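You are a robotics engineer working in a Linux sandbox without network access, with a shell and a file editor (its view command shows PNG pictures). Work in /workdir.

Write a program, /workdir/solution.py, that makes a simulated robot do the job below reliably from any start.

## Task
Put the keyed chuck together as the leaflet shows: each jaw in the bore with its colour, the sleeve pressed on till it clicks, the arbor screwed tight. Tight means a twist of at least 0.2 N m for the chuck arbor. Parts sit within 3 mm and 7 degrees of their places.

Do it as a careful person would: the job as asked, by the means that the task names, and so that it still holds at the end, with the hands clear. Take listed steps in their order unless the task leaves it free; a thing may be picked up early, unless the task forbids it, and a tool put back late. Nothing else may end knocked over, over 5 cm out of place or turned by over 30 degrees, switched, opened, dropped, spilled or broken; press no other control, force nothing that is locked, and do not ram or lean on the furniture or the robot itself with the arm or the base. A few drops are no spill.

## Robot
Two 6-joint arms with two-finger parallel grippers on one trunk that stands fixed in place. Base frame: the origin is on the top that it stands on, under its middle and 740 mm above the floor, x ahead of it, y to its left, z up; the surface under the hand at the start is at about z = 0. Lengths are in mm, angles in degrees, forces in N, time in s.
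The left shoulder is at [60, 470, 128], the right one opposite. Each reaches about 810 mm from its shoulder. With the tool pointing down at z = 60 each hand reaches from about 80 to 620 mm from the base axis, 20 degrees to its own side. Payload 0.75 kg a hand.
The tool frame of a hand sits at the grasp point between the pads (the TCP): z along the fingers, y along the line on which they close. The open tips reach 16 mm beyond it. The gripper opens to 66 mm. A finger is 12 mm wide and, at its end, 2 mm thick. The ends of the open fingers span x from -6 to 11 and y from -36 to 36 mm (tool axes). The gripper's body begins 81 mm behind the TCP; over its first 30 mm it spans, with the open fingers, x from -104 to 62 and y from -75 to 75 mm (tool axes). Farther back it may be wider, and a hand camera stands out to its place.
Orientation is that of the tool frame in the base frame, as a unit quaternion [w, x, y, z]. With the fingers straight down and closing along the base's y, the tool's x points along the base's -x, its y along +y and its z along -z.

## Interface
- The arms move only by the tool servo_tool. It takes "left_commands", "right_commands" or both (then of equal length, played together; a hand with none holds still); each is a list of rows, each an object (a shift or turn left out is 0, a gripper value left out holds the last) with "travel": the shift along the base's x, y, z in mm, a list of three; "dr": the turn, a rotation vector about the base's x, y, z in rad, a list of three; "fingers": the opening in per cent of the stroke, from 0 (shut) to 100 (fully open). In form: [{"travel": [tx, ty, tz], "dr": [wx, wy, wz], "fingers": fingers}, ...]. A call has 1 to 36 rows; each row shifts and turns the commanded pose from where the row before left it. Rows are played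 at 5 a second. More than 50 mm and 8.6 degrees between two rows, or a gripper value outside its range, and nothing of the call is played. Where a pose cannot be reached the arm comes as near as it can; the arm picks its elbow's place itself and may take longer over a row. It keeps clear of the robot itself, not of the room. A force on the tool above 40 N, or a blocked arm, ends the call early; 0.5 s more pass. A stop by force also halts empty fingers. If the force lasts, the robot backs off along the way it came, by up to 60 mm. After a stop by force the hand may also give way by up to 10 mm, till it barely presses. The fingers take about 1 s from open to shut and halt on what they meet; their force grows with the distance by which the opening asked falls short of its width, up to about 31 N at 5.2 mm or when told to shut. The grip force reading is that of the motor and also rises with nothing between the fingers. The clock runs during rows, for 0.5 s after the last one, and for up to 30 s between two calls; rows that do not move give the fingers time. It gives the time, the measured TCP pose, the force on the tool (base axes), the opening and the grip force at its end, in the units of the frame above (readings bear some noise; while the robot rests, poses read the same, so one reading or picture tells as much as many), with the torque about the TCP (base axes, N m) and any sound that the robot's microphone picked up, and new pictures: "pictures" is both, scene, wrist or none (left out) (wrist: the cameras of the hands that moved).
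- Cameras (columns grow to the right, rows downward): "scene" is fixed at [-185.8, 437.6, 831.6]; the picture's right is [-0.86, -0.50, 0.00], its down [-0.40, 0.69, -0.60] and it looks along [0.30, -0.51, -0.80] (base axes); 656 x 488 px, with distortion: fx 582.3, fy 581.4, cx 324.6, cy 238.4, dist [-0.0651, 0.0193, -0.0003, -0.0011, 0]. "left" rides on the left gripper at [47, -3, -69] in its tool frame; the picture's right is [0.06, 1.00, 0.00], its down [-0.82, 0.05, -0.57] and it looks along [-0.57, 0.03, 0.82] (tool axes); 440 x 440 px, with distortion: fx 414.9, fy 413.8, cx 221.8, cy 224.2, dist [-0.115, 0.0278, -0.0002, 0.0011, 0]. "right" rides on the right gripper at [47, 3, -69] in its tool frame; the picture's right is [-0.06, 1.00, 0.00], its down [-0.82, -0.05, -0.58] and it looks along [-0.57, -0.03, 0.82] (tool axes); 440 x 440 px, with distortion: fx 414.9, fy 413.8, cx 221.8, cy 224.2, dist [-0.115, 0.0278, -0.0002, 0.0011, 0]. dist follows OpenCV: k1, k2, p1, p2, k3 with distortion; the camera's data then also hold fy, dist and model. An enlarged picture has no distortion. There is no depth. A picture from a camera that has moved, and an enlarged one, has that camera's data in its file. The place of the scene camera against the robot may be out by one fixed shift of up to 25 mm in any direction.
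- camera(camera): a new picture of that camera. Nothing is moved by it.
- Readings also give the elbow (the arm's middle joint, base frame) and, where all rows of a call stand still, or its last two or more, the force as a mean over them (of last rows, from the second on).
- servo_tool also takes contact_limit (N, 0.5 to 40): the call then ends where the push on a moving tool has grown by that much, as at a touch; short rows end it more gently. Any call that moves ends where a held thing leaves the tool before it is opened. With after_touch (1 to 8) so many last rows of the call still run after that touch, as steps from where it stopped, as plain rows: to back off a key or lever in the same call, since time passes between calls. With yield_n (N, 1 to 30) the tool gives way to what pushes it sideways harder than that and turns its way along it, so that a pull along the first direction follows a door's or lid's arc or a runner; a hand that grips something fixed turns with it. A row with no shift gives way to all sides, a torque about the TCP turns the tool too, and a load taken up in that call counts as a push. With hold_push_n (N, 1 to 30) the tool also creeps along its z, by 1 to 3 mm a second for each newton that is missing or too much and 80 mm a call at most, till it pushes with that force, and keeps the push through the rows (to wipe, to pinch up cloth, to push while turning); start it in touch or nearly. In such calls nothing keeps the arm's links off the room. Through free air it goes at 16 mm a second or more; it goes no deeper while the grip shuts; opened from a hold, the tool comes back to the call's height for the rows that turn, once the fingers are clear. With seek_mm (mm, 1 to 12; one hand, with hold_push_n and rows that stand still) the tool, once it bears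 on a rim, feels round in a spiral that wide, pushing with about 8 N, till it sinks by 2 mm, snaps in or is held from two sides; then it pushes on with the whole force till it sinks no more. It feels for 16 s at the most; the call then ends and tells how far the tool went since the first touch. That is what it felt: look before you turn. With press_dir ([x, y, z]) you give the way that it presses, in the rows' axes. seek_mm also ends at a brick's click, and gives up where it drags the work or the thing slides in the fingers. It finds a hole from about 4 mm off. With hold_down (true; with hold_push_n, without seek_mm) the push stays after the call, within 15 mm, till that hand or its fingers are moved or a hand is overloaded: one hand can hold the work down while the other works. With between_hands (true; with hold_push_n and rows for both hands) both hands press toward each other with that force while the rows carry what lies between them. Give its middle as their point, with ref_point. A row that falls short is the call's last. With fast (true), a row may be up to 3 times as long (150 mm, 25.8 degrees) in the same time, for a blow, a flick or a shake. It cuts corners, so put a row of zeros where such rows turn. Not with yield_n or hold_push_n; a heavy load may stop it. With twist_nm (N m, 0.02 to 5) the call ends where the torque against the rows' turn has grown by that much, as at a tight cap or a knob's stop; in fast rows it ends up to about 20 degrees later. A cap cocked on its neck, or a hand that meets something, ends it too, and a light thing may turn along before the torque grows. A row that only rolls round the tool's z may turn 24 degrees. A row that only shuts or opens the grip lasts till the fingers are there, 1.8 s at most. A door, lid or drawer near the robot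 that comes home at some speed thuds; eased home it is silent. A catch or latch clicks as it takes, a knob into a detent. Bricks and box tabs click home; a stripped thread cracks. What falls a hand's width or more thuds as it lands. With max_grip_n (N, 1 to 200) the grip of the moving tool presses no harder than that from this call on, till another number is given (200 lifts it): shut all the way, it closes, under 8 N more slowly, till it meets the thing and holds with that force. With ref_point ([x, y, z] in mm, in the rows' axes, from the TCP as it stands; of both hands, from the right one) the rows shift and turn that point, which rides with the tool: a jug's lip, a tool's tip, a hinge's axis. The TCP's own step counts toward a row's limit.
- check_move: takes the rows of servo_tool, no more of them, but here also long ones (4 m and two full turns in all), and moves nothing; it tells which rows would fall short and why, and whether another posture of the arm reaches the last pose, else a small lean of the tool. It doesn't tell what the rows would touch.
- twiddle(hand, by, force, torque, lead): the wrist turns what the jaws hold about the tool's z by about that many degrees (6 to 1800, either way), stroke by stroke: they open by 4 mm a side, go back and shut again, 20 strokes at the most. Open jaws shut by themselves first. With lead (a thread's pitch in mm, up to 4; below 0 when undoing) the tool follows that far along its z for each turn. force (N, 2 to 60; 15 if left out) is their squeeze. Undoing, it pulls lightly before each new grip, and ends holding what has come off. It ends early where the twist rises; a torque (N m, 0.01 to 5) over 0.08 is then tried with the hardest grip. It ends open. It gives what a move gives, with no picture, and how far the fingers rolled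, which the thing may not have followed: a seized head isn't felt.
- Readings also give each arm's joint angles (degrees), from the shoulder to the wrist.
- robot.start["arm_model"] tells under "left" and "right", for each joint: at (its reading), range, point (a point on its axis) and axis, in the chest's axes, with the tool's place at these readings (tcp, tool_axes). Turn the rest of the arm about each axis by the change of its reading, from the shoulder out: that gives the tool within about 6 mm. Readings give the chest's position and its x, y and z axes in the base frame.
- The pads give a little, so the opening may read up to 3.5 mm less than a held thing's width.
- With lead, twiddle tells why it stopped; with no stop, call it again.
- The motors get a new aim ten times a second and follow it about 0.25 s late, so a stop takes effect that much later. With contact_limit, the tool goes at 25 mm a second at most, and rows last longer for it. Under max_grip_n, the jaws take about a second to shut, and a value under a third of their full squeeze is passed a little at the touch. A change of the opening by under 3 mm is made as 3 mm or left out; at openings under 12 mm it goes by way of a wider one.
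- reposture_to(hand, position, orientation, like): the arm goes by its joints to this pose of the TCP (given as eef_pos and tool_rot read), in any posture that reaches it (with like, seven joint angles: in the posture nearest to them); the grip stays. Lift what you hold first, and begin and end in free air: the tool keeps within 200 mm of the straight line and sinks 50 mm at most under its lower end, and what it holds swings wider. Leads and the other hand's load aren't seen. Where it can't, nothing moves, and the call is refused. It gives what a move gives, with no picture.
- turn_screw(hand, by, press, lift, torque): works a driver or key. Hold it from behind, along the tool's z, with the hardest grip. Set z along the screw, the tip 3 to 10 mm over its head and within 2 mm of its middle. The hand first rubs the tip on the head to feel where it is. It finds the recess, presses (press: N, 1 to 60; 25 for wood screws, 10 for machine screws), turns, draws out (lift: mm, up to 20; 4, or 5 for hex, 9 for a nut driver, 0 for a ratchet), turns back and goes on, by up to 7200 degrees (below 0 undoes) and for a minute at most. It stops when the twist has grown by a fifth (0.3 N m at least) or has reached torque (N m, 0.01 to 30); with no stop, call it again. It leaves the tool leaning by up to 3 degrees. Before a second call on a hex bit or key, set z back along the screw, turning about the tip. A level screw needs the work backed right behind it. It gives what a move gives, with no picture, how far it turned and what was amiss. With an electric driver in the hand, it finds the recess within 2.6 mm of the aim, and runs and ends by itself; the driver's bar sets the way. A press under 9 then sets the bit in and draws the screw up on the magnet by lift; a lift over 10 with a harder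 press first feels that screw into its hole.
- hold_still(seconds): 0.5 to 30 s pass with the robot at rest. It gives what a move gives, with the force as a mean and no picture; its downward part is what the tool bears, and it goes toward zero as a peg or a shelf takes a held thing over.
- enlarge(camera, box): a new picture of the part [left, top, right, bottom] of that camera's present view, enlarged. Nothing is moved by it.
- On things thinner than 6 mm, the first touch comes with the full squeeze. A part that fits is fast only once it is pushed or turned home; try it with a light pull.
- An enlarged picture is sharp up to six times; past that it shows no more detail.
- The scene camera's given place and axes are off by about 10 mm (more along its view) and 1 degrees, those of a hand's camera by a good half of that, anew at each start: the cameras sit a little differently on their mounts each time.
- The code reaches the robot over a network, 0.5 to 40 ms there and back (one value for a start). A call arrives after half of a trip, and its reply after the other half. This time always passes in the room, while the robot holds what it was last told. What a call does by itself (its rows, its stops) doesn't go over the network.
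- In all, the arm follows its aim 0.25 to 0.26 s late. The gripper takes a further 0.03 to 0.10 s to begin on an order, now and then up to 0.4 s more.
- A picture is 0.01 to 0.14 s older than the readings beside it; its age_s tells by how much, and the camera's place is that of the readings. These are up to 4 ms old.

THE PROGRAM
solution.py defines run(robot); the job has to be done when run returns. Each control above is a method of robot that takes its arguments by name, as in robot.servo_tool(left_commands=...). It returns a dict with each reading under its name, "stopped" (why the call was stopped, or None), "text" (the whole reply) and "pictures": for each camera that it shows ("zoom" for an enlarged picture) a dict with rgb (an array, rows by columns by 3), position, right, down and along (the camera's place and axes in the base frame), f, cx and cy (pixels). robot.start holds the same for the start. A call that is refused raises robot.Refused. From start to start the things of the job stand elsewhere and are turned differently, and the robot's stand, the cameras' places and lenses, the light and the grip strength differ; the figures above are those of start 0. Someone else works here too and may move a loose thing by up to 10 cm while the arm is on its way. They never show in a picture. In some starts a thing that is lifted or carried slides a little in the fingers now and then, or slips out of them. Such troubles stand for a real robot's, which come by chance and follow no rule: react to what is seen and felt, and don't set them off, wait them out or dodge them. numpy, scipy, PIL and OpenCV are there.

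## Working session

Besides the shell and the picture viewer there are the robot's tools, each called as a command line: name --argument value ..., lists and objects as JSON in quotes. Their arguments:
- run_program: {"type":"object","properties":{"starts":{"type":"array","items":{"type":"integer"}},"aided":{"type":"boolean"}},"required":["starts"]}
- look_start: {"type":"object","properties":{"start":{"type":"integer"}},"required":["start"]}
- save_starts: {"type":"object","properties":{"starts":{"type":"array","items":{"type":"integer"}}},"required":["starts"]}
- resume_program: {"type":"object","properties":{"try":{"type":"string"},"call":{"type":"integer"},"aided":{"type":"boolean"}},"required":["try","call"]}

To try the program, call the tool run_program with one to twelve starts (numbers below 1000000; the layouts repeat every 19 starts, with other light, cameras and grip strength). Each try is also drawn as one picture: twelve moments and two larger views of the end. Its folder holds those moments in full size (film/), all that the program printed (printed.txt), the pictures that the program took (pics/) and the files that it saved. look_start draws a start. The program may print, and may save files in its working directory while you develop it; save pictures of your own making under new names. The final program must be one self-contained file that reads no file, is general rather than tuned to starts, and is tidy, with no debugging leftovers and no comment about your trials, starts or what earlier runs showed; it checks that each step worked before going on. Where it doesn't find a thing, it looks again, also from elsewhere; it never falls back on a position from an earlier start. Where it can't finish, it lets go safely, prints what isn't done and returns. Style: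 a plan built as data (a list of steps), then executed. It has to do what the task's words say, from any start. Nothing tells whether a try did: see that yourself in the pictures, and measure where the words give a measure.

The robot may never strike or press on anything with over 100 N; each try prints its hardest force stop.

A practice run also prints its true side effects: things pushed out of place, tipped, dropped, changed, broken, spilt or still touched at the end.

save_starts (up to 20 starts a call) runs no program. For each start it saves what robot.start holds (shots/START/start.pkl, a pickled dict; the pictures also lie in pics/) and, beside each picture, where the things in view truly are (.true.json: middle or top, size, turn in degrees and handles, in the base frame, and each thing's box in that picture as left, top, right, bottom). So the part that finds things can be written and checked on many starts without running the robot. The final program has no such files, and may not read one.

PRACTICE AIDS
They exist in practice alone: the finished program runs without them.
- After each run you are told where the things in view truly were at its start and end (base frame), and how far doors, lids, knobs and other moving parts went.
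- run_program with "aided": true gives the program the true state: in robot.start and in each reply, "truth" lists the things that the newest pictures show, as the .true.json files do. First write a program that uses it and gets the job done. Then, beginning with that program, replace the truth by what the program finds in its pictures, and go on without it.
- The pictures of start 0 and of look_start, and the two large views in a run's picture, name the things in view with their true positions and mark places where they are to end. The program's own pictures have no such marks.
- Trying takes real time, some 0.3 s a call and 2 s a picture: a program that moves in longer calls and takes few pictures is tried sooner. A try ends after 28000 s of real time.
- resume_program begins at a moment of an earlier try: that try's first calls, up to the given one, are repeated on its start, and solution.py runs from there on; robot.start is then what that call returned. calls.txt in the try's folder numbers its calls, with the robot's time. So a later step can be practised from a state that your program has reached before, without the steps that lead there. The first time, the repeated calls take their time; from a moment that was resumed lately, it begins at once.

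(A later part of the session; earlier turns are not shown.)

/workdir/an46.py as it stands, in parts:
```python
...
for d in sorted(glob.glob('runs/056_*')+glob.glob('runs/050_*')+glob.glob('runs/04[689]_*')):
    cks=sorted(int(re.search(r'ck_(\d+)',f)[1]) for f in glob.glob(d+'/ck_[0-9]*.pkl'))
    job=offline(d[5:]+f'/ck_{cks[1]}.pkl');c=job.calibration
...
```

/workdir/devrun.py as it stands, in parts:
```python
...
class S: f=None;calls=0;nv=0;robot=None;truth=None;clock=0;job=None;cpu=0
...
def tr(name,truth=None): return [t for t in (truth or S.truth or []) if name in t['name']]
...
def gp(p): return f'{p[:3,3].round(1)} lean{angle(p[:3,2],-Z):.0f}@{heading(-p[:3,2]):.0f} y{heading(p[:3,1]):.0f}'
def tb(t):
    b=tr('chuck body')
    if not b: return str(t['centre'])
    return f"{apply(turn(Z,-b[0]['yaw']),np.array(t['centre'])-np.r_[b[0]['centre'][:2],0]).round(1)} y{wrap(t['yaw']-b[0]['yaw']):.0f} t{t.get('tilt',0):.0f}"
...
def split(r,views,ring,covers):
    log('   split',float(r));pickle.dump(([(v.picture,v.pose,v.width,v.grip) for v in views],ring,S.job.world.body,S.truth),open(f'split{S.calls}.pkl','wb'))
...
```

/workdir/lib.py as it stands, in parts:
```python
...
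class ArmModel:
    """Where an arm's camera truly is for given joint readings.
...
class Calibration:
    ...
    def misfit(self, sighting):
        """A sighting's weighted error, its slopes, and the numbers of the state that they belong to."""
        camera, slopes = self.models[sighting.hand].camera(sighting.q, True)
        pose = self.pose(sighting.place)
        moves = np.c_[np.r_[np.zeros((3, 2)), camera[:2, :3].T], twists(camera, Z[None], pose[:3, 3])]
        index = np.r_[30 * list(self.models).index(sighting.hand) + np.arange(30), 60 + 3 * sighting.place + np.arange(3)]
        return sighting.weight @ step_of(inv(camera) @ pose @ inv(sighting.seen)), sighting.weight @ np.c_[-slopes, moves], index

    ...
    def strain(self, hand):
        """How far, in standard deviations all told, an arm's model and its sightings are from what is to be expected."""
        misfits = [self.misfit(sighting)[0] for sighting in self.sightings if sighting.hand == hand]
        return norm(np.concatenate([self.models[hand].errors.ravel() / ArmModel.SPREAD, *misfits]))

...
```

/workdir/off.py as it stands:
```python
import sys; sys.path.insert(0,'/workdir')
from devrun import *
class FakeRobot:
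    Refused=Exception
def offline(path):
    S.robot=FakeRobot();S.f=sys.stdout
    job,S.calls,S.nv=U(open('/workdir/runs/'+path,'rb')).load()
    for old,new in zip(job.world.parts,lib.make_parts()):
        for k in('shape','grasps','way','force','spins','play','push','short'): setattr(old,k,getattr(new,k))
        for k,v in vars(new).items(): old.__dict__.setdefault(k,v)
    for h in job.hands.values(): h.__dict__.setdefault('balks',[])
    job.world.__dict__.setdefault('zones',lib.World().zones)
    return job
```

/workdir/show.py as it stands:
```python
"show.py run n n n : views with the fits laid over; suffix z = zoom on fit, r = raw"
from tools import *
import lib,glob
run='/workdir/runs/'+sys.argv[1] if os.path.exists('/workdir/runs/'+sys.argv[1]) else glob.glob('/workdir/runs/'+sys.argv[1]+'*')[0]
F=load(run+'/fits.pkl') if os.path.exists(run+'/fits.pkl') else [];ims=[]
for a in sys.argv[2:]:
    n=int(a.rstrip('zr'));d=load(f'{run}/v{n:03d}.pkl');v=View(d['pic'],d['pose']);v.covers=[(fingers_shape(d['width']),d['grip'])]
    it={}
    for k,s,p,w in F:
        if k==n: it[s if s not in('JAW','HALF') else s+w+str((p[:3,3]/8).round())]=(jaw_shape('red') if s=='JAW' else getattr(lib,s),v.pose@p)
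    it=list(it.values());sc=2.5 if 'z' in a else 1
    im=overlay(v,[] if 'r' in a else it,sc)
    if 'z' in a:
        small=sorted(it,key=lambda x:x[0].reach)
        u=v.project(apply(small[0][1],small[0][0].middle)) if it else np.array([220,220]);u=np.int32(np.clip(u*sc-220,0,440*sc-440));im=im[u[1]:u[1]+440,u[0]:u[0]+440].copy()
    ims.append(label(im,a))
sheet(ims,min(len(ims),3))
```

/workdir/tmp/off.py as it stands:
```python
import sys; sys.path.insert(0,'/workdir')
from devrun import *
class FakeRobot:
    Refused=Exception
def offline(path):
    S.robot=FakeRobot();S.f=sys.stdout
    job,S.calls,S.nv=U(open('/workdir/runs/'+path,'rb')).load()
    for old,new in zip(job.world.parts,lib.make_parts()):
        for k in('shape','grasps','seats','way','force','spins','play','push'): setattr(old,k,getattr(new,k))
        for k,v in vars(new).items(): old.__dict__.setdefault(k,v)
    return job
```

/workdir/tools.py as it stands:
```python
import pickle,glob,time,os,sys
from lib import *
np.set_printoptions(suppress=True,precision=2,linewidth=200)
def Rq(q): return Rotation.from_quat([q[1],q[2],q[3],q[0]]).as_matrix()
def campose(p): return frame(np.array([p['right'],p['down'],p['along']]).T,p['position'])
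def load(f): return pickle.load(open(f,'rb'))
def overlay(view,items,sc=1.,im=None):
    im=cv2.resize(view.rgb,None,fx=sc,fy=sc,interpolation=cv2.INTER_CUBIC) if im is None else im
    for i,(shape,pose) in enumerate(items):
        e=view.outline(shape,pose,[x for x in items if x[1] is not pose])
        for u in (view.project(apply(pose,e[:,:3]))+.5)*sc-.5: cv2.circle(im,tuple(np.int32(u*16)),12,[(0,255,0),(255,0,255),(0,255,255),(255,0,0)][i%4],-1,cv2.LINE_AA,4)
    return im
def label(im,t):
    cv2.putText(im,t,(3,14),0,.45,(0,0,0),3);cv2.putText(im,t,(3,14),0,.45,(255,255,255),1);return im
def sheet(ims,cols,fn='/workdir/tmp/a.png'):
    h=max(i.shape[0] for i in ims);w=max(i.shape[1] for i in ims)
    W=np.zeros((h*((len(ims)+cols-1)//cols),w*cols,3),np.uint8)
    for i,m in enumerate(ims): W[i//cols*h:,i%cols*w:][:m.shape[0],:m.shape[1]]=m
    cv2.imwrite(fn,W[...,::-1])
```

```bash
cd /workdir; cut -c1-170 runs/067_start95/out.txt | head -90; tail -22 runs/067_start109/out.txt | cut -c1-170
```

```text
[0 0s] STEP survey of the table real2
[0 0s] CHECKPOINT 0
[0 0s] survey cpu2
[12 22s] fingers 0.88 [-0.05 -0.04  0.1  -9.69 -4.86  8.79]
[12 22s] measure   cpu3
[12 22s]    find_body 5 0.75 [125.7  24.5  13.1] t2@32 x128
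[12 22s]    new place 0 [125.7  24.5  13.1] t2@32 x128
[12 22s]    fit see_body BODY v[5] sh0.75 p0.99 n531 d[-0.  0.  0.] r[-0.  0.  0.]
[12 22s] flat LEAFLET 0.85 [392.5  14.2   1.7] t0@-94 x-94
[14 28s]    fit see_body BODY v[6] sh0.75 p0.92 n514 d[ 2.3 -2.4  0.7] r[ 0.1 -0.4  0.2]
[14 28s]    fit see_body BODY v[6] sh0.75 p0.92 n513 d[ 0.1 -0.   0. ] r[ 0. -0.  0.]
[16 32s]    fit see_body BODY v[7] sh0.72 p0.98 n503 d[ 0.7  8.9 -1.7] r[ 0.3 -0.3 -0.1]
[16 32s]    fit see_body BODY v[7] sh0.72 p0.98 n503 d[0.  0.3 0.1] r[ 0. -0. -0.]
[18 36s]    fit see_body BODY v[8] sh0.74 p0.98 n491 d[ 1.2 -3.3  0.3] r[ 0.3  0.8 -0.3]
[18 36s]    fit see_body BODY v[8] sh0.74 p0.98 n493 d[ 0.1 -0.1  0.1] r[ 0.  0. -0.]
[20 40s]    fit see_body BODY v[9] sh0.74 p0.98 n491 d[0.1 0.3 0.1] r[-0.1  0.2  0. ]
[20 40s]    fit see_body BODY v[9] sh0.74 p0.98 n491 d[ 0.   0.1 -0. ] r[-0.  0.  0.]
[20 40s] find_board left cpu7
[20 40s] flat JAW_BOARD 0.83 [156.8 233.5  -0.3] t0@-52 x-95
[20 40s]    new place 1 [156.8 233.5  -0.3] t0@-52 x-95
[31 62s] fingers 0.93 [-0.07 -0.35 -0.17 -1.78  1.25 -9.44]
[31 62s] measure   cpu9
[31 62s]    find_body 14 0.80 [127.4  14.8  -9.9] t1@41 x128
[31 62s]    new place 2 [127.4  14.8  -9.9] t1@41 x128
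[31 62s]    fit see_body BODY v[14] sh0.80 p0.96 n530 d[-0.  0. -0.] r[0. 0. 0.]
[31 62s] flat LEAFLET 0.93 [388.4  22.    2.2] t0@74 x-94
[33 70s]    fit see_body BODY v[15] sh0.78 p0.98 n503 d[1.7 4.4 1.3] r[ 0.2  0.1 -0.2]
[33 70s]    fit see_body BODY v[15] sh0.78 p0.98 n503 d[0.1 0.1 0. ] r[-0.  0. -0.]
[35 75s]    fit see_body BODY v[16] sh0.76 p0.94 n517 d[ 3.2  0.3 -1.2] r[ 0.4 -0.3 -0.2]
[35 75s]    fit see_body BODY v[16] sh0.76 p0.94 n516 d[ 0.1  0.  -0.1] r[ 0. -0. -0.]
[37 83s]    fit see_body BODY v[17] sh0.74 p0.97 n514 d[-0.5 -0.9  0.2] r[ 0.1  0.4 -0.2]
[37 83s]    fit see_body BODY v[17] sh0.74 p0.97 n514 d[-0.  -0.1  0. ] r[ 0.   0.1 -0. ]
[39 86s]    fit see_body BODY v[18] sh0.79 p0.98 n500 d[-1.5  0.5  2.7] r[-0.1  0.  -0. ]
[39 86s]    fit see_body BODY v[18] sh0.80 p0.98 n499 d[-0.2 -0.   0.2] r[-0. -0.  0.]
[39 86s] find_board right cpu15
[39 86s] flat SLEEVE_BOARD 0.85 [ 127.4 -175.9    0.2] t0@177 x-89
[39 86s]    new place 3 [ 127.4 -175.9    0.2] t0@177 x-89
[39 86s] measure  cpu17
[39 86s] seek_body  cpu17
[41 93s]    find_body 19 0.80 [138.2  17.7  -1.9] t0@155 x128
[41 93s]    new place 4 [138.2  17.7  -1.9] t0@155 x128
[41 93s]    fit see_body BODY v[19] sh0.79 p0.99 n537 d[ 0.1 -0.  -0.2] r[ 0. -0.  0.]
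[41 93s] flat LEAFLET 0.89 [392.1  35.1   0.4] t0@64 x-94
[44 105s]    fit see_body BODY v[20] sh0.74 p0.97 n522 d[1.  5.6 0.5] r[0.1 0.1 0.4]
[44 105s]    fit see_body BODY v[20] sh0.74 p0.97 n520 d[-0.   0.2  0.1] r[ 0.  0. -0.]
[47 114s]    fit see_body BODY v[21] sh0.81 p0.98 n496 d[-0.1 -0.1  0.2] r[ 0.  -0.3 -0. ]
[47 114s]    fit see_body BODY v[21] sh0.81 p0.98 n496 d[ 0. -0.  0.] r[ 0.  -0.1  0. ]
[47 114s] seek_body  cpu22
[49 119s]    find_body 22 0.81 [138.3  17.8  -2.1] t0@142 x128
[49 119s]    new place 5 [138.3  17.8  -2.1] t0@142 x128
[49 119s]    fit see_body BODY v[22] sh0.80 p0.99 n537 d[ 0.1 -0.1 -0.3] r[ 0. -0. -0.]
[49 119s] flat LEAFLET 0.89 [392.1  35.2   0.3] t0@65 x-94
[52 132s]    fit see_body BODY v[23] sh0.73 p0.97 n521 d[0.7 5.2 0.4] r[0.  0.1 0.4]
[52 132s]    fit see_body BODY v[23] sh0.73 p0.97 n520 d[-0.   0.2  0.1] r[-0.  0. -0.]
[55 141s]    fit see_body BODY v[24] sh0.81 p0.98 n497 d[-0.4 -0.2  0.1] r[ 0.  -0.3  0. ]
[55 141s]    fit see_body BODY v[24] sh0.81 p0.98 n498 d[-0.1 -0.   0. ] r[ 0.  -0.1  0. ]
[55 141s] seek_body  cpu28
[57 146s]    find_body 25 0.79 [138.3  17.9  -1.4] t0@-179 x128
[57 146s]    new place 6 [138.3  17.9  -1.4] t0@-179 x128
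[57 146s]    fit see_body BODY v[25] sh0.78 p0.99 n537 d[ 0.1  0.  -0.2] r[ 0.  -0.1  0. ]
[57 146s] flat LEAFLET 0.89 [392.1  35.1   0.4] t0@65 x-94
[60 159s]    fit see_body BODY v[26] sh0.73 p0.96 n518 d[1.2 5.8 0.4] r[0.1 0.  0.5]
[60 159s]    fit see_body BODY v[26] sh0.72 p0.98 n519 d[0.  0.2 0.1] r[ 0. -0. -0.]
[63 168s]    fit see_body BODY v[27] sh0.79 p0.98 n497 d[-0.1 -0.2  0.2] r[ 0.1 -0.3  0. ]
[63 168s]    fit see_body BODY v[27] sh0.79 p0.98 n497 d[-0. -0. -0.] r[ 0.  -0.1  0. ]
[63 168s] seek_body  cpu34
[65 173s]    find_body 28 0.79 [138.3  17.7  -1.9] t0@152 x128
[65 173s]    new place 7 [138.3  17.7  -1.9] t0@152 x128
[65 173s]    fit see_body BODY v[28] sh0.78 p0.99 n537 d[ 0.1 -0.  -0.2] r[-0. -0.  0.]
[65 173s] flat LEAFLET 0.89 [392.1  35.2   0.3] t0@65 x-94
[68 186s]    fit see_body BODY v[29] sh0.72 p0.96 n520 d[0.9 5.6 0.6] r[0.  0.1 0.4]
[68 186s]    fit see_body BODY v[29] sh0.72 p0.95 n521 d[-0.   0.2  0.1] r[-0.  0.  0.]
[71 196s]    fit see_body BODY v[30] sh0.82 p0.98 n495 d[-0.3 -0.1 -0.2] r[-0.1 -0.3  0.1]
[71 196s]    fit see_body BODY v[30] sh0.82 p0.98 n496 d[-0.  -0.  -0.1] r[ 0.  -0.1  0. ]
[71 196s] TROUBLE the chuck body does not keep still
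[71 196s] recover cpu40
[73 198s] STEP survey of the table real197
[73 198s] CHECKPOINT 73
[73 198s] survey cpu41
[85 220s] fingers 0.86 [-0.06 -0.05  0.08 -9.7  -4.86  8.79]
[85 220s] measure   cpu42
[85 220s]    find_body 35 0.75 [139.   23.4  -0.2] t0@-147 x129
[85 220s]    new place 8 [139.   23.4  -0.2] t0@-147 x129
[85 220s]    fit see_body BODY v[35] sh0.75 p0.99 n537 d[ 0.1  0.  -0. ] r[ 0. -0.  0.]
[85 220s] flat LEAFLET 0.90 [391.   22.5   1.9] t0@77 x-94
[87 229s]    fit see_body BODY v[36] sh0.75 p0.93 n514 d[-0.1  0.2 -0.2] r[-0.1 -0.1  0.1]
[87 229s]    fit see_body BODY v[36] sh0.75 p0.91 n513 d[-0.  0. -0.] r[-0. -0.  0.]
[89 234s]    fit see_body BODY v[37] sh0.70 p0.98 n503 d[-0.1  0.4  0.6] r[-0.1 -0.1  0.1]
[89 234s]    fit see_body BODY v[37] sh0.70 p0.98 n503 d[0.  0.1 0.1] r[-0. -0.  0.]
[91 238s]    fit see_body BODY v[38] sh0.75 p0.98 n492 d[ 0.1 -0.1  0.6] r[ 0.2  0.4 -0.4]
  File "/workdir/devrun.py", line 33, in g
    r=f(*a,**k)
  File "/workdir/lib.py", line 2030, in install
    choose_nut_seats(world, self.hands)
    ~~~~~~~~~~~~~~~~^^^^^^^^^^^^^^^^^^^
  File "/workdir/devrun.py", line 33, in g
    r=f(*a,**k)
  File "/workdir/lib.py", line 1418, in choose_nut_seats
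    cost += min((seat_costs(world, hand, half, grasps)[0] + [grasp.cost for grasp in grasps]).min() + 12 * (name != half.side)
            ~~~^^^^^^^^^^^^^^^^^^^^^^^^^^^^^^^^^^^^^^^^^^^^^^^^^^^^^^^^^^^^^^^^^^^^^^^^^^^^^^^^^^^^^^^^^^^^^^^^^^^^^^^^^^^^^^^
                for name, hand in hands.items())
                ^^^^^^^^^^^^^^^^^^^^^^^^^^^^^^^^
  File "/workdir/lib.py", line 1418, in <genexpr>
    cost += min((seat_costs(world, hand, half, grasps)[0] + [grasp.cost for grasp in grasps]).min() + 12 * (name != half.side)
                 ~~~~~~~~~~^^^^^^^^^^^^^^^^^^^^^^^^^^^
  File "/workdir/lib.py", line 1400, in seat_costs
    poses = (np.array([world.body @ seat @ offset @ spin for seat, spin in options])[None] @ holds).reshape(-1, 4, 4)
             ~~~~~~~~~~~~~~~~~~~~~~~~~~~~~~~~~~~~~~~~~~~~~~~~~~~~~~~~~~~~~~~~~~~~~~~~~~~~~~^~~~~~~
ValueError: matmul: Input operand 1 has a mismatch in its core dimension 0, with gufunc signature (n?,k),(k,m?)->(n?,m?) (size 4 is different from 0)

[292 682s] CHECKPOINT fail
[292 682s] end real 1025.39 cpu 256.09
```

```bash
cd /workdir; sed -n '/^class ArmModel/,$p' src/d_model.py
```

```text
class ArmModel:
    """Where an arm's camera truly is for given joint readings.

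    Its 30 numbers, six of each: joint offsets, joint gains, sag per N m, the base's error and the camera mount's error.
    """
    SPREAD = np.array([[3] * 6, [.6] * 6, [.01, .1, .15, .6, .5, .3], [.2, .2, .2, 1.5, 1.5, 1.5], [.6, .6, .6, 5, 5, 5]]).ravel()
    MIDDLE, SCALE = np.array([62, 10, 90, 20, 88, 20]), np.r_[[np.radians(1)] * 3, 1, 1, 1]

    def __init__(self, side, mount):
        self.side, self.mount, self.errors = side, mount, np.zeros((5, 6))

    def causes(self, q):
        return np.array([np.ones(6), np.radians(q - self.MIDDLE), weight_torques(self.side, q) - (0, 7, 4.8, 0, 0, 0)])

    def base(self):
        return shift(shoulder(self.side)) @ motion(self.errors[3] * self.SCALE) @ shift(-shoulder(self.side))

    def lens(self):
        return self.mount @ motion(self.errors[4] * self.SCALE)

    def camera(self, q, slopes=False):
        causes = self.causes(q)
        tool, frames, axes = chain(self.side, q + (causes * self.errors[:3]).sum(0))
        camera = tool @ self.lens()
        if not slopes:
            return self.base() @ camera
        joints, slide = twists(camera, axes, frames[:, :3, 3]), np.r_[np.zeros((3, 3)), camera[:3, :3].T]
        return self.base() @ camera, np.hstack(
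            [*(joints * cause for cause in causes), twists(camera, np.eye(3), shoulder(self.side)), slide, np.diag(self.SCALE)])

    def readings(self, camera, exact=True):
        """The joint readings that put the camera at a pose; for a stack of poses, to within half a degree."""
        true = joints_for(self.side, inv(self.base()) @ camera @ inv(self.lens()))
        q = true - self.errors[0] - self.errors[1] * np.radians(true - self.MIDDLE)
        return true - (self.causes(q) * self.errors[:3]).sum(0) if exact else q


Sighting = collections.namedtuple('Sighting', 'hand q place seen weight')


class Calibration:
    """Fits both arms' models, and the places of things that stand flat on the table, to all sightings of them."""
    JITTER = np.r_[[np.radians(.12)] * 3, .3, .3, .3]

    def __init__(self, models):
        self.models, self.places, self.sightings, self.doubt = models, [], [], None

    def new_place(self, pose):
        self.places.append(np.array([*pose[:2, 3], heading(pose[:3, 0])]))
        return len(self.places) - 1

    def pose(self, place):
        x, y, yaw = self.places[place]
        return shift(x, y, 0) @ turn(Z, yaw)

    def sighting(self, view, match, place):
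        seen = inv(view.pose) @ match.pose
        rot, at = seen[:3, :3], seen[:3, 3]
        carry = np.block([[rot, np.zeros((3, 3))], [np.cross(at, rot.T).T, rot]])
        doubt = carry @ inv(match.information / 6 + np.diag([10, 10, 10, 1e-3, 1e-3, 1e-3])) @ carry.T + np.diag(self.JITTER ** 2)
        return Sighting(view.hand.name, view.q, place, seen, np.linalg.cholesky(inv(doubt)).T)

    def misfit(self, sighting):
        """A sighting's weighted error, its slopes, and the numbers of the state that they belong to."""
        camera, slopes = self.models[sighting.hand].camera(sighting.q, True)
        pose = self.pose(sighting.place)
        moves = np.c_[np.r_[np.zeros((3, 2)), camera[:2, :3].T], twists(camera, Z[None], pose[:3, 3])]
        index = np.r_[30 * list(self.models).index(sighting.hand) + np.arange(30), 60 + 3 * sighting.place + np.arange(3)]
        return sighting.weight @ step_of(inv(camera) @ pose @ inv(sighting.seen)), sighting.weight @ np.c_[-slopes, moves], index

    def surprise(self, sighting):
        """By how many standard deviations a new sighting differs from what is expected."""
        error, slopes, index = self.misfit(sighting)
        return np.sqrt(error @ np.linalg.solve(slopes @ self.doubt[np.ix_(index, index)] @ slopes.T + np.eye(6), error))

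    def strain(self, hand):
        """How far, in standard deviations all told, an arm's model and its sightings are from what is to be expected."""
        misfits = [self.misfit(sighting)[0] for sighting in self.sightings if sighting.hand == hand]
        return norm(np.concatenate([self.models[hand].errors.ravel() / ArmModel.SPREAD, *misfits]))

    def add(self, sighting):
        self.sightings.append(sighting)
        self.solve()

    def solve(self):
        hands = list(self.models)
        for _ in range(3):
            state = np.concatenate([self.models[hand].errors.ravel() for hand in hands] + self.places)
            prior = np.r_[np.tile(ArmModel.SPREAD, 2) ** -2., np.zeros(3 * len(self.places))]
            normal, push = np.diag(prior + 1e-6), -prior * state
            for sighting in self.sightings:
                error, slopes, index = self.misfit(sighting)
                trust = 1 / np.sqrt(1 + error @ error / 16)
                normal[np.ix_(index, index)] += trust * slopes.T @ slopes
                push[index] -= trust * slopes.T @ error
            self.doubt = inv(normal)
            state = state + self.doubt @ push
            for i, hand in enumerate(hands):
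                self.models[hand].errors = state[30 * i:30 * i + 30].reshape(5, 6)
            self.places = list(state[60:].reshape(-1, 3))
```

```bash
cd /workdir; cat > an69.py <<'E'
from off import *
import glob
out=[]
for d in sorted(glob.glob('runs/05[67]*')+glob.glob('runs/06[357]*')):
    cks=sorted(int(f.split('_')[-1][:-4]) for f in glob.glob(d+'/ck_[0-9]*.pkl'))
    j=offline(f'{d[5:]}/ck_{cks[1]}.pkl');c=j.calibration
    out.append(f"{d[5:].replace('_start',':')} {c.strain('left'):.1f} {c.strain('right'):.1f} p{len(c.places)}")
    if '95' in d:
        for h in c.models: print(h,(c.models[h].errors/ArmModel.SPREAD.reshape(5,6)).round(1),[round(float(norm(c.misfit(s)[0])),1) for s in c.sightings if s.hand==h])
print(*out,sep=' | ')
E
python an69.py; grep -n "TROUBLE\|STEP\|new place" runs/067_start95/out.txt | cut -c1-100 | sed -n '10,60p' | tr '\n' ';' | cut -c1-2500
```

```text
left [[ 0.   0.1 -0.1 -0.5  0.   0.1]
 [ 0.  -0.2 -0.1  0.1 -0.   0.1]
 [ 0.  -0.3 -0.  -0.1 -0.3 -0. ]
 [ 0.  -0.  -0.  -0.  -0.  -0.1]
 [-0.5  0.   0.1 -1.   0.1  1.8]] [0.3, 0.4, 0.7, 0.9, 0.3, 0.4, 0.4, 0.2, 0.4]
right [[-0.  -0.4  0.2 -0.4 -0.1 -0.2]
 [ 0.3  0.5  0.3 -0.4 -0.3 -0.1]
 [ 0.   0.7 -0.1  0.4 -0.1  0. ]
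 [-0.1  0.7 -0.   0.   0.  -0.1]
 [-0.1  0.3  0.1  0.2  0.4 -1.1]] [0.8, 1.0, 0.6, 0.9, 0.7, 1.5, 6.4, 0.9, 0.7]
056:62 2.8 2.5 p4 | 056:63 16.7 3.7 p4 | 056:64 5.6 5.0 p5 | 056:65 2.4 2.9 p4 | 056:66 2.9 2.5 p4 | 056:67 2.9 2.7 p5 | 056:68 2.5 2.6 p4 | 056:69 2.8 3.3 p4 | 056:70 2.8 2.3 p4 | 056:71 3.1 2.5 p4 | 057:63 2.8 4.0 p5 | 057:64 2.7 2.1 p5 | 057:70 2.7 2.5 p5 | 057:72 2.6 2.7 p5 | 057:73 2.2 3.3 p5 | 057:74 3.2 3.5 p7 | 057:75 3.0 2.3 p5 | 057:76 1.9 2.6 p5 | 063:77 2.5 2.1 p5 | 063:78 3.0 3.0 p5 | 063:79 2.5 3.8 p5 | 063:80 3.6 3.1 p5 | 063:85 3.1 2.6 p5 | 063:86 3.3 3.1 p5 | 063:90 3.3 2.7 p5 | 063:93 3.3 2.8 p5 | 065:100 3.4 3.5 p5 | 065:101 3.1 2.2 p5 | 065:102 2.4 2.6 p5 | 065:103 2.5 2.9 p5 | 065:106 3.4 2.6 p5 | 065:107 2.8 3.1 p5 | 065:108 3.1 2.7 p5 | 065:113 2.1 2.6 p5 | 067:104 2.5 2.5 p5 | 067:105 3.1 4.1 p5 | 067:109 2.8 2.2 p5 | 067:95 2.7 7.2 p8 | 067:96 2.4 2.1 p5 | 067:97 3.5 2.4 p5 | 067:98 2.6 3.4 p5 | 067:99 2.6 2.9 p5
75:[71 196s] TROUBLE the chuck body does not keep still;77:[73 198s] STEP survey of the table real197;83:[85 220s]    new place 8 [139.   23.4  -0.2] t0@-147 x129;96:[93 242s]    new place 9 [156.6 232.8  -0.1] t0@-44 x-95;100:[104 264s]    new place 10 [138.2  17.5  -1.5] t0@150 x128;113:[114 291s]    new place 11 [138.3  17.9  -2. ] t0@142 x128;126:[124 318s]    new place 12 [138.3  17.9  -1.7] t0@-178 x128;139:[134 346s]    new place 13 [138.2  17.8  -1.9] t0@146 x128;150:[142 367s] TROUBLE the chuck body does not keep still;152:[144 369s] STEP survey of the table real392;158:[157 396s]    new place 14 [138.4  22.8  -0.6] t0@-180 x129;171:[165 416s]    new place 15 [156.4 232.9  -0. ] t0@-48 x-95;175:[176 435s]    new place 16 [138.2  17.6  -1.7] t0@161 x128;188:[186 462s]    new place 17 [138.2  17.5  -1.7] t0@140 x128;201:[196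 491s]    new place 18 [138.3  17.7  -1.7] t0@178 x128;214:[206 518s]    new place 19 [138.6  17.8  -2.5] t0@139 x128;225:[214 541s] TROUBLE the chuck body does not keep still;227:[216 543s] STEP survey of the table real564;233:[228 565s]    new place 20 [138.5  22.7  -0.5] t0@141 x129;246:[236 586s]    new place 21 [156.4 232.8  -0. ] t0@-44 x-95;250:[247 604s]    new place 22 [138.2  17.7  -1.3] t0@161 x128;263:[257 631s]    new place 23 [138.2  18.1  -1.5] t0@-173 x128;276:[267 659s]    new place 24 [137.9  17.3  -3.5] t0@130 x128;289:[277 685s]    new place 25 [138.3  18.   -1.8] t0@143 x128;300:[285 706s] TROUBLE the chuck body does not keep still;302:[287 708s] STEP survey of the table real738;305:[288 711s] TROUBLE a pose is out of reach;307:[290 713s] STEP survey of the table real742;310:[291 716s] TROUBLE a pose is out of reach;312:[293 718s] STEP survey of the table real745;315:[294 721s] TROUBLE a pose is out of reach;
```

```bash
cd /workdir; awk '/STEP first nut/{f=1} f' runs/067_start109/out.txt | grep -v "fit inspect\|CHECKP\|see_body\|hand_at\|cpu" | cut -c1-190 | head -90
```

```text
[179 405s] STEP first nut half real565
[179 405s]    nut yaw 0.00
[183 415s]    fit check_board JAW_BOARD v[64, 65] sh0.93 p0.50 n74 d[-0.5  1.2 -0.4] r[ 0.  -0.   0.3]
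[183 415s]    found HALF 0.73 [ 78. 299.  12.] t20;
[183 415s]    found HALF 0.72 [ 78. 299.  12.] t19;
[183 415s]    fit examine HALF v[64, 65] sh0.56 p0.68 n356 d[0.4 0.  0.8] r[0.3 0.2 0.6]
[183 415s]    fit examine HALF v[64, 65] sh0.62 p0.72 n335 d[ 0.7 -0.1  0.8] r[0.2 0.5 1.7]
[183 415s]    fit examine HALF v[64, 65] sh0.67 p0.72 n335 d[0.3 0.1 0.8] r[ 0.5 -0.2 -0.5]
[183 415s]    fit examine HALF v[64, 65] sh0.81 p0.76 n338 d[ 0. -0.  0.] r[-0.  0. -0.]
[183 415s]    fit examine HALF v[64, 65] sh0.64 p0.70 n338 d[0.9 0.  0.7] r[-0.   0.8  2.7]
[183 415s]    fit examine HALF v[64, 65] sh0.63 p0.69 n338 d[0.4 0.1 0.7] r[0.4 0.  0.4]
[183 415s]    fit examine HALF v[64, 65] sh0.61 p0.64 n333 d[0.3 0.1 0.7] r[0.6 0.  0.2]
[183 415s]    MOVE 17.1 left [ 76.6 291.4  29.8] lean19@7 y73 w 3.80 rest [260.8 363.8   0. ] t0@-147 x150 from [ 82.3 308.9   4.9] t20@113 x-108
[185 436s]   !!  every row is in reach
[188 441s]    fit pick HALF v[66] sh0.00 p0.01 n143 d[ 0.1  0.3 -0. ] r[-0.  0. -0.]
[188 441s] TROUBLE the first nut half is no longer where it was
[190 443s] STEP first nut half real642
[190 443s]    nut yaw 0.00
[195 451s]    fit check_board JAW_BOARD v[67, 68] sh0.93 p0.50 n66 d[-0.6  2.3 -1.2] r[-0.  -0.   0.3]
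[195 451s]    found HALF 0.02 [ 93. 281.  12.] t24;
[195 451s]    found HALF 0.17 [ 81. 303.  19.] t83; 0.16 [ 85. 316.  23.] t98;
[195 451s]    fit examine HALF v[67, 68] sh0.30 p0.01 n282 d[ 0.1  0.2 -0.5] r[-0.7  0.3 -0.1]
[195 451s]    fit examine HALF v[67, 68] sh0.29 p0.01 n292 d[-0.2 -0.1  0.7] r[ 0.5 -0.2  0. ]
[195 451s]    fit examine HALF v[67, 68] sh0.28 p0.01 n302 d[ 0.   0.2 -0. ] r[-0.3  0.1 -0. ]
[195 451s]    fit examine HALF v[67, 68] sh0.31 p0.01 n286 d[-0.   0.   0.1] r[-0.3  0.1 -0. ]
[195 451s]    fit examine HALF v[67, 68] sh0.29 p0.01 n294 d[-0.1 -0.2 -0. ] r[ 0.7 -0.2  0.1]
[195 451s]    fit examine HALF v[67, 68] sh0.30 p0.01 n288 d[-0.2 -0.6 -0.1] r[ 2.7 -0.9  0.4]
[195 451s]    fit examine HALF v[67, 68] sh0.30 p0.01 n278 d[ 0.1  0.2 -0.3] r[-1.1  0.4 -0.1]
[219 484s]    fit check_board JAW_BOARD v[69, 70, 71, 72, 73, 74, 75, 76, 77, 78, 79, 80] sh0.80 p0.50 n1212 d[-0.3  0.9  0.1] r[ 0.  -0.   0.3]
[219 484s]    found HALF 0.69 [ -4. 330.   5.] t0; 0.20 [214. 121.  17.] t82; 0.13 [317. 244.  20.] t81;
[223 502s]    fit check_board JAW_BOARD v[81, 82] sh0.55 p0.50 n11 d[-1.7  0.6 -0.6] r[-0.  -0.  -0.6]
[223 502s]    found HALF 0.76 [ -4. 331.   4.] t0;
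[223 502s]    found HALF 0.76 [ -4. 331.   4.] t0;
[223 502s]    fit examine HALF v[81, 82] sh0.61 p0.62 n331 d[ 0.4 -0.4  0.9] r[ 0.1 -0.2 -0.3]
[223 502s]    fit examine HALF v[81, 82] sh0.66 p0.64 n319 d[ 0.1 -0.   0.8] r[ 0.2 -0.3 -2.5]
[223 502s]    fit examine HALF v[81, 82] sh0.74 p0.71 n319 d[ 0.6 -0.6  0.6] r[ 0.1 -0.2  1.9]
[223 502s]    fit examine HALF v[81, 82] sh0.88 p0.70 n325 d[-0.  0. -0.] r[0. 0. 0.]
[223 502s]    fit examine HALF v[81, 82] sh0.70 p0.65 n331 d[ 0.5 -0.4  0.7] r[ 0.2 -0.3  0.8]
[223 502s]    fit examine HALF v[81, 82] sh0.66 p0.62 n333 d[ 0.5 -0.5  0.8] r[ 0.3 -0.4  0.6]
[223 502s]    fit examine HALF v[81, 82] sh0.64 p0.58 n338 d[ 0.4 -0.4  0.9] r[ 0.3 -0.4 -0.2]
[223 502s]    MOVE 13.9 left [ 17.1 316.8  18.4] lean32@-17 y-67 w 4.20 rest [] from [  3.6 340.9  -0.1] t0@-157 x-127
[223 502s]    MOVE 13.9 left [ 17.1 316.8  18.4] lean32@-17 y-67 w 4.20 rest [] from [  3.6 340.9  -0.1] t0@-157 x-127
[225 533s]   !!  every row is in reach
[228 542s]    fit pick HALF v[83] sh0.88 p0.70 n159 d[-0.5 -0.4 -0.2] r[ 0.2  0.  -0. ]
[229 544s]    settle [-0.5  1.  -0.1] -> [-0.5  1.  -0.1] 0.5deg in 0
[234 551s]    settle [-1.2  0.2 -1.5] -> [-1.5  0.3 -1.8] 1.3deg in 4
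[235 552s]    squeezed 3.00 12.00 [ 17.8 314.8  19.1] lean33@-16 y-67 q [  72.   -7.  152.   36.   59. -103.]
[237 555s]    fit fit_hold HALF v[84] sh0.16 p0.25 n115 d[-0.3 -0.1  0.1] r[ 0.6 -1.3  0.3]
[238 560s] DROP first nut half 11 [239.4, 339.9, 32.8]
[238 560s] TROUBLE the left arm was stopped: injected drop
[240 561s] STEP first nut half real863
[240 561s]    nut yaw 0.00
[264 593s]    fit check_board JAW_BOARD v[85, 86, 87, 88, 89, 90, 91, 92, 93, 94, 95, 96] sh0.80 p0.50 n770 d[-0.4  1.   0.2] r[ 0.  -0.   0.3]
[264 593s]    found HALF 0.53 [241. 379.  11.] t90; 0.26 [236. 388.  14.] t86; 0.20 [216. 124.   7.] t87;
[269 614s]    fit check_board JAW_BOARD v[97, 98] sh0.77 p0.50 n55 d[ 0.4  0.8 -0.1] r[0.  0.  0.2]
[269 614s]    found HALF 0.45 [242. 379.  11.] t92;
[269 614s]    found HALF 0.49 [242. 377.  11.] t89;
[269 614s]    fit examine HALF v[97, 98] sh0.65 p0.57 n320 d[ 0.5 -1.  -0. ] r[-3.9 -2.8  0.4]
[269 614s]    fit examine HALF v[97, 98] sh0.86 p0.53 n320 d[ 0.6 -1.4 -1. ] r[-4.6 -3.5  0.4]
[269 614s]    fit examine HALF v[97, 98] sh0.86 p0.54 n320 d[-0.2  0.1 -0.6] r[2.3 0.5 0.3]
[269 614s]    fit examine HALF v[97, 98] sh0.63 p0.55 n315 d[-0.3  0.4  0.2] r[2.8 0.9 0.1]
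[269 614s]    fit examine HALF v[97, 98] sh0.58 p0.55 n316 d[-0.4  0.7  0.8] r[ 2.3  0.7 -0.1]
[269 614s]    fit examine HALF v[97, 98] sh0.54 p0.55 n325 d[ 0.1 -0.4 -0. ] r[ 0.8 -0.5  0.4]
[269 614s]    fit examine HALF v[97, 98] sh0.52 p0.54 n328 d[-0.4  0.4 -0.3] r[5.  1.8 0.4]
[269 614s]    MOVE 12.1 left [236.  370.2  32.8] lean40@-129 y120 w 49 rest None from [246.4 379.3  24.5] t90@-150 x122
[272 641s]    fit pick HALF v[99] sh0.91 p0.98 n157 d[-0.5  0.9 -0.8] r[ 0.4 -0.1 -0. ]
[273 644s]    settle [-0.6  0.1  0.1] -> [-0.6  0.1  0.1] 0.1deg in 0
[274 646s]    settle [ 0.2 -0.9  0.4] -> [ 0.2 -0.9  0.4] 0.2deg in 0
[275 647s]    squeezed 47.00 9.80 [235.2 371.9  31.7] lean41@-129 y120 q [ 63.  -3. 147. -38.  62. 117.]
[277 649s]    fit fit_hold HALF v[100] sh0.79 p0.98 n142 d[-1.2 -0.9 -0.2] r[-1.8  0.4  0.4]
[279 656s]    fit fit_hold HALF v[101] sh0.76 p0.98 n136 d[ 0.4 -0.1  1.5] r[0.9 0.2 2.1]
[280 660s]   !! stopped in row 5 (left hand): the held thing left the tool; the commanded pose is now the measured one
[280 660s] TROUBLE the left arm was stopped: stopped in row 5 (left hand): the held thing left the tool; the commanded pose is now the measured one
[282 662s] STEP first nut half real1000
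[283 665s]   !! stopped in row 6 (left hand): the held thing left the tool; the commanded pose is now the measured one
[283 665s] TROUBLE the left arm was stopped: stopped in row 6 (left hand): the held thing left the tool; the commanded pose is now the measured one
[285 666s] STEP first nut half real1005
[288 672s]    surprise 14.55
[288 672s]    new place 5 [181.2   9.9  -1.2] t0@-87 x75
[290 677s] TROUBLE the first nut half is not on the chuck
[292 682s] STEP first nut half real1020
[292 682s] Traceback (most recent call last):
  File "/workdir/devrun.py", line 143, in run
    try: f(begin(robot))
         ~^^^^^^^^^^^^^^
  File "solution.py", line 25, in run
    def run(robot): inject(robot);lib.run(robot)
                                  ~~~~~~~^^^^^^^
  File "/workdir/lib.py", line 2308, in run
    execute(job, robot)
```

```bash
cd /workdir; sed -n '276,290p' runs/067_start109/calls.txt | cut -c1-220; python - <<'E'
import sys; sys.path.insert(0,'/workdir')
from off import *
for n in range(99,104):
    v=load(f'runs/067_start109/v{n:03d}.pkl');S.truth=v['truth']
    print(n,v['call'],v['width'],gp(v['grip']),[(tb(t),t['centre']) for t in tr('half')],[(t['centre'],t['yaw']) for t in tr('body')])
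for s in load('runs/067_start109/sends.pkl'):
    if 277<s['call']<290: print(s['call'],s['h'],s['who'],s['ok'],gp(s['P']),s['q'].round(),s['cmd'][-1].round(),s['F'],len(s['cmd']))
E
python show.py 067_start109 100 101 102 103
```

```text
276 649.0 s servo_tool
277 649.0 s camera
278 656.1 s servo_tool
279 656.1 s camera
280 660.2 s servo_tool
281 660.9 s servo_tool
282 661.6 s servo_tool
283 665.0 s servo_tool
284 665.8 s servo_tool
285 666.5 s servo_tool
286 670.5 s servo_tool
287 672.0 s servo_tool
288 672.0 s camera
289 677.1 s servo_tool
290 677.1 s camera
99 272 61.8 [223.2 354.7  56.4] lean41@-128 y120 [('[291.4  26.1  12. ] y4 t43', [216.0, 298.0, 12.0]), ('[371.9  15.2  12. ] y41 t90', [242.0, 375.0, 12.0])] [([186.0, 7.0, 50.0], 79.0)]
100 277 47.0 [235.4 373.4  55.7] lean41@-129 y120 [('[291.4  26.1  12. ] y4 t43', [216.0, 298.0, 12.0]), ('[373.7  16.6  35. ] y40 t90', [241.0, 377.0, 35.0])] [([186.0, 7.0, 50.0], 79.0)]
101 279 46.8 [188.6  -2.  119.3] lean51@72 y162 [('[291.4  26.1  12. ] y4 t43', [216.0, 298.0, 12.0]), ('[-33.3  -1.4 113. ] y-177 t4', [181.0, -26.0, 113.0])] [([186.0, 7.0, 50.0], 79.0)]
102 288 65.5 [155.5  12.9 142.6] lean18@36 y84 [('[289.1  49.7  12. ] y10 t43', [216.0, 298.0, 12.0]), ('[-79.6 -44.2  12. ] y-85 t90', [198.0, -82.0, 12.0])] [([179.0, 7.0, 50.0], 73.0)]
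103 290 65.5 [226.9 -28.6 136.9] lean33@33 y-179 [('[289.1  49.7  12. ] y10 t43', [216.0, 298.0, 12.0]), ('[-79.6 -44.2  12. ] y-85 t90', [198.0, -82.0, 12.0])] [([179.0, 7.0, 50.0], 73.0)]
278 left go True [195.3  -3.5 124.9] lean53@74 y165 [ 61.  11. 113.  72.  37.  82.] [ 61.  11. 113.  72.  37.  82.] [2.9, -4.2, -2.8] 24
280 left go False [193.8  -0.5 101.7] lean55@74 y164 [ 60.  13. 116.  81.  36.  71.] [ 60.  13. 115.  81.  36.  71.] [1.2, 0.0, 0.2] 7
281 left recover True [193.7  -0.5 101.7] lean55@74 y164 [ 60.  13. 116.  81.  36.  71.] [ 60.  13. 116.  81.  36.  71.] [0.6, -0.5, -0.4] 1
282 right recover True [ 210.8 -420.4  257.9] lean10@16 y92 [ 18. -31. 114.   0. 108.  16.] [ 18. -31. 114.   0. 107.  16.] [-0.2, 0.8, 0.3] 1
283 left go False [155.1   2.4 131.9] lean42@63 y134 [ 66.  10. 106.  48.  45.  74.] [ 69.   8. 100.  29.  50.  76.] [-0.5, -1.0, -0.3] 13
284 left recover True [155.2   2.4 131.9] lean42@63 y134 [ 66.  10. 106.  48.  45.  74.] [ 66.  10. 106.  48.  45.  74.] [-1.4, 0.0, 0.1] 1
285 right recover True [ 210.8 -420.4  257.9] lean10@16 y92 [ 18. -31. 114.   0. 108.  16.] [ 18. -31. 114.   0. 108.  16.] [-1.5, -0.2, -3.3] 1
286 left go True [153.1   9.1 147.1] lean21@37 y86 [70. 18. 84. 21. 73. 59.] [70. 18. 83. 21. 73. 59.] [-0.4, 0.8, -1.5] 12
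289 left go True [224.4 -30.5 144.8] lean37@35 y-179 [ 59.  32.  67.  38.  81. 149.] [ 59.  32.  68.  38.  80. 149.] [3.9, -5.7, 1.0] 20
```

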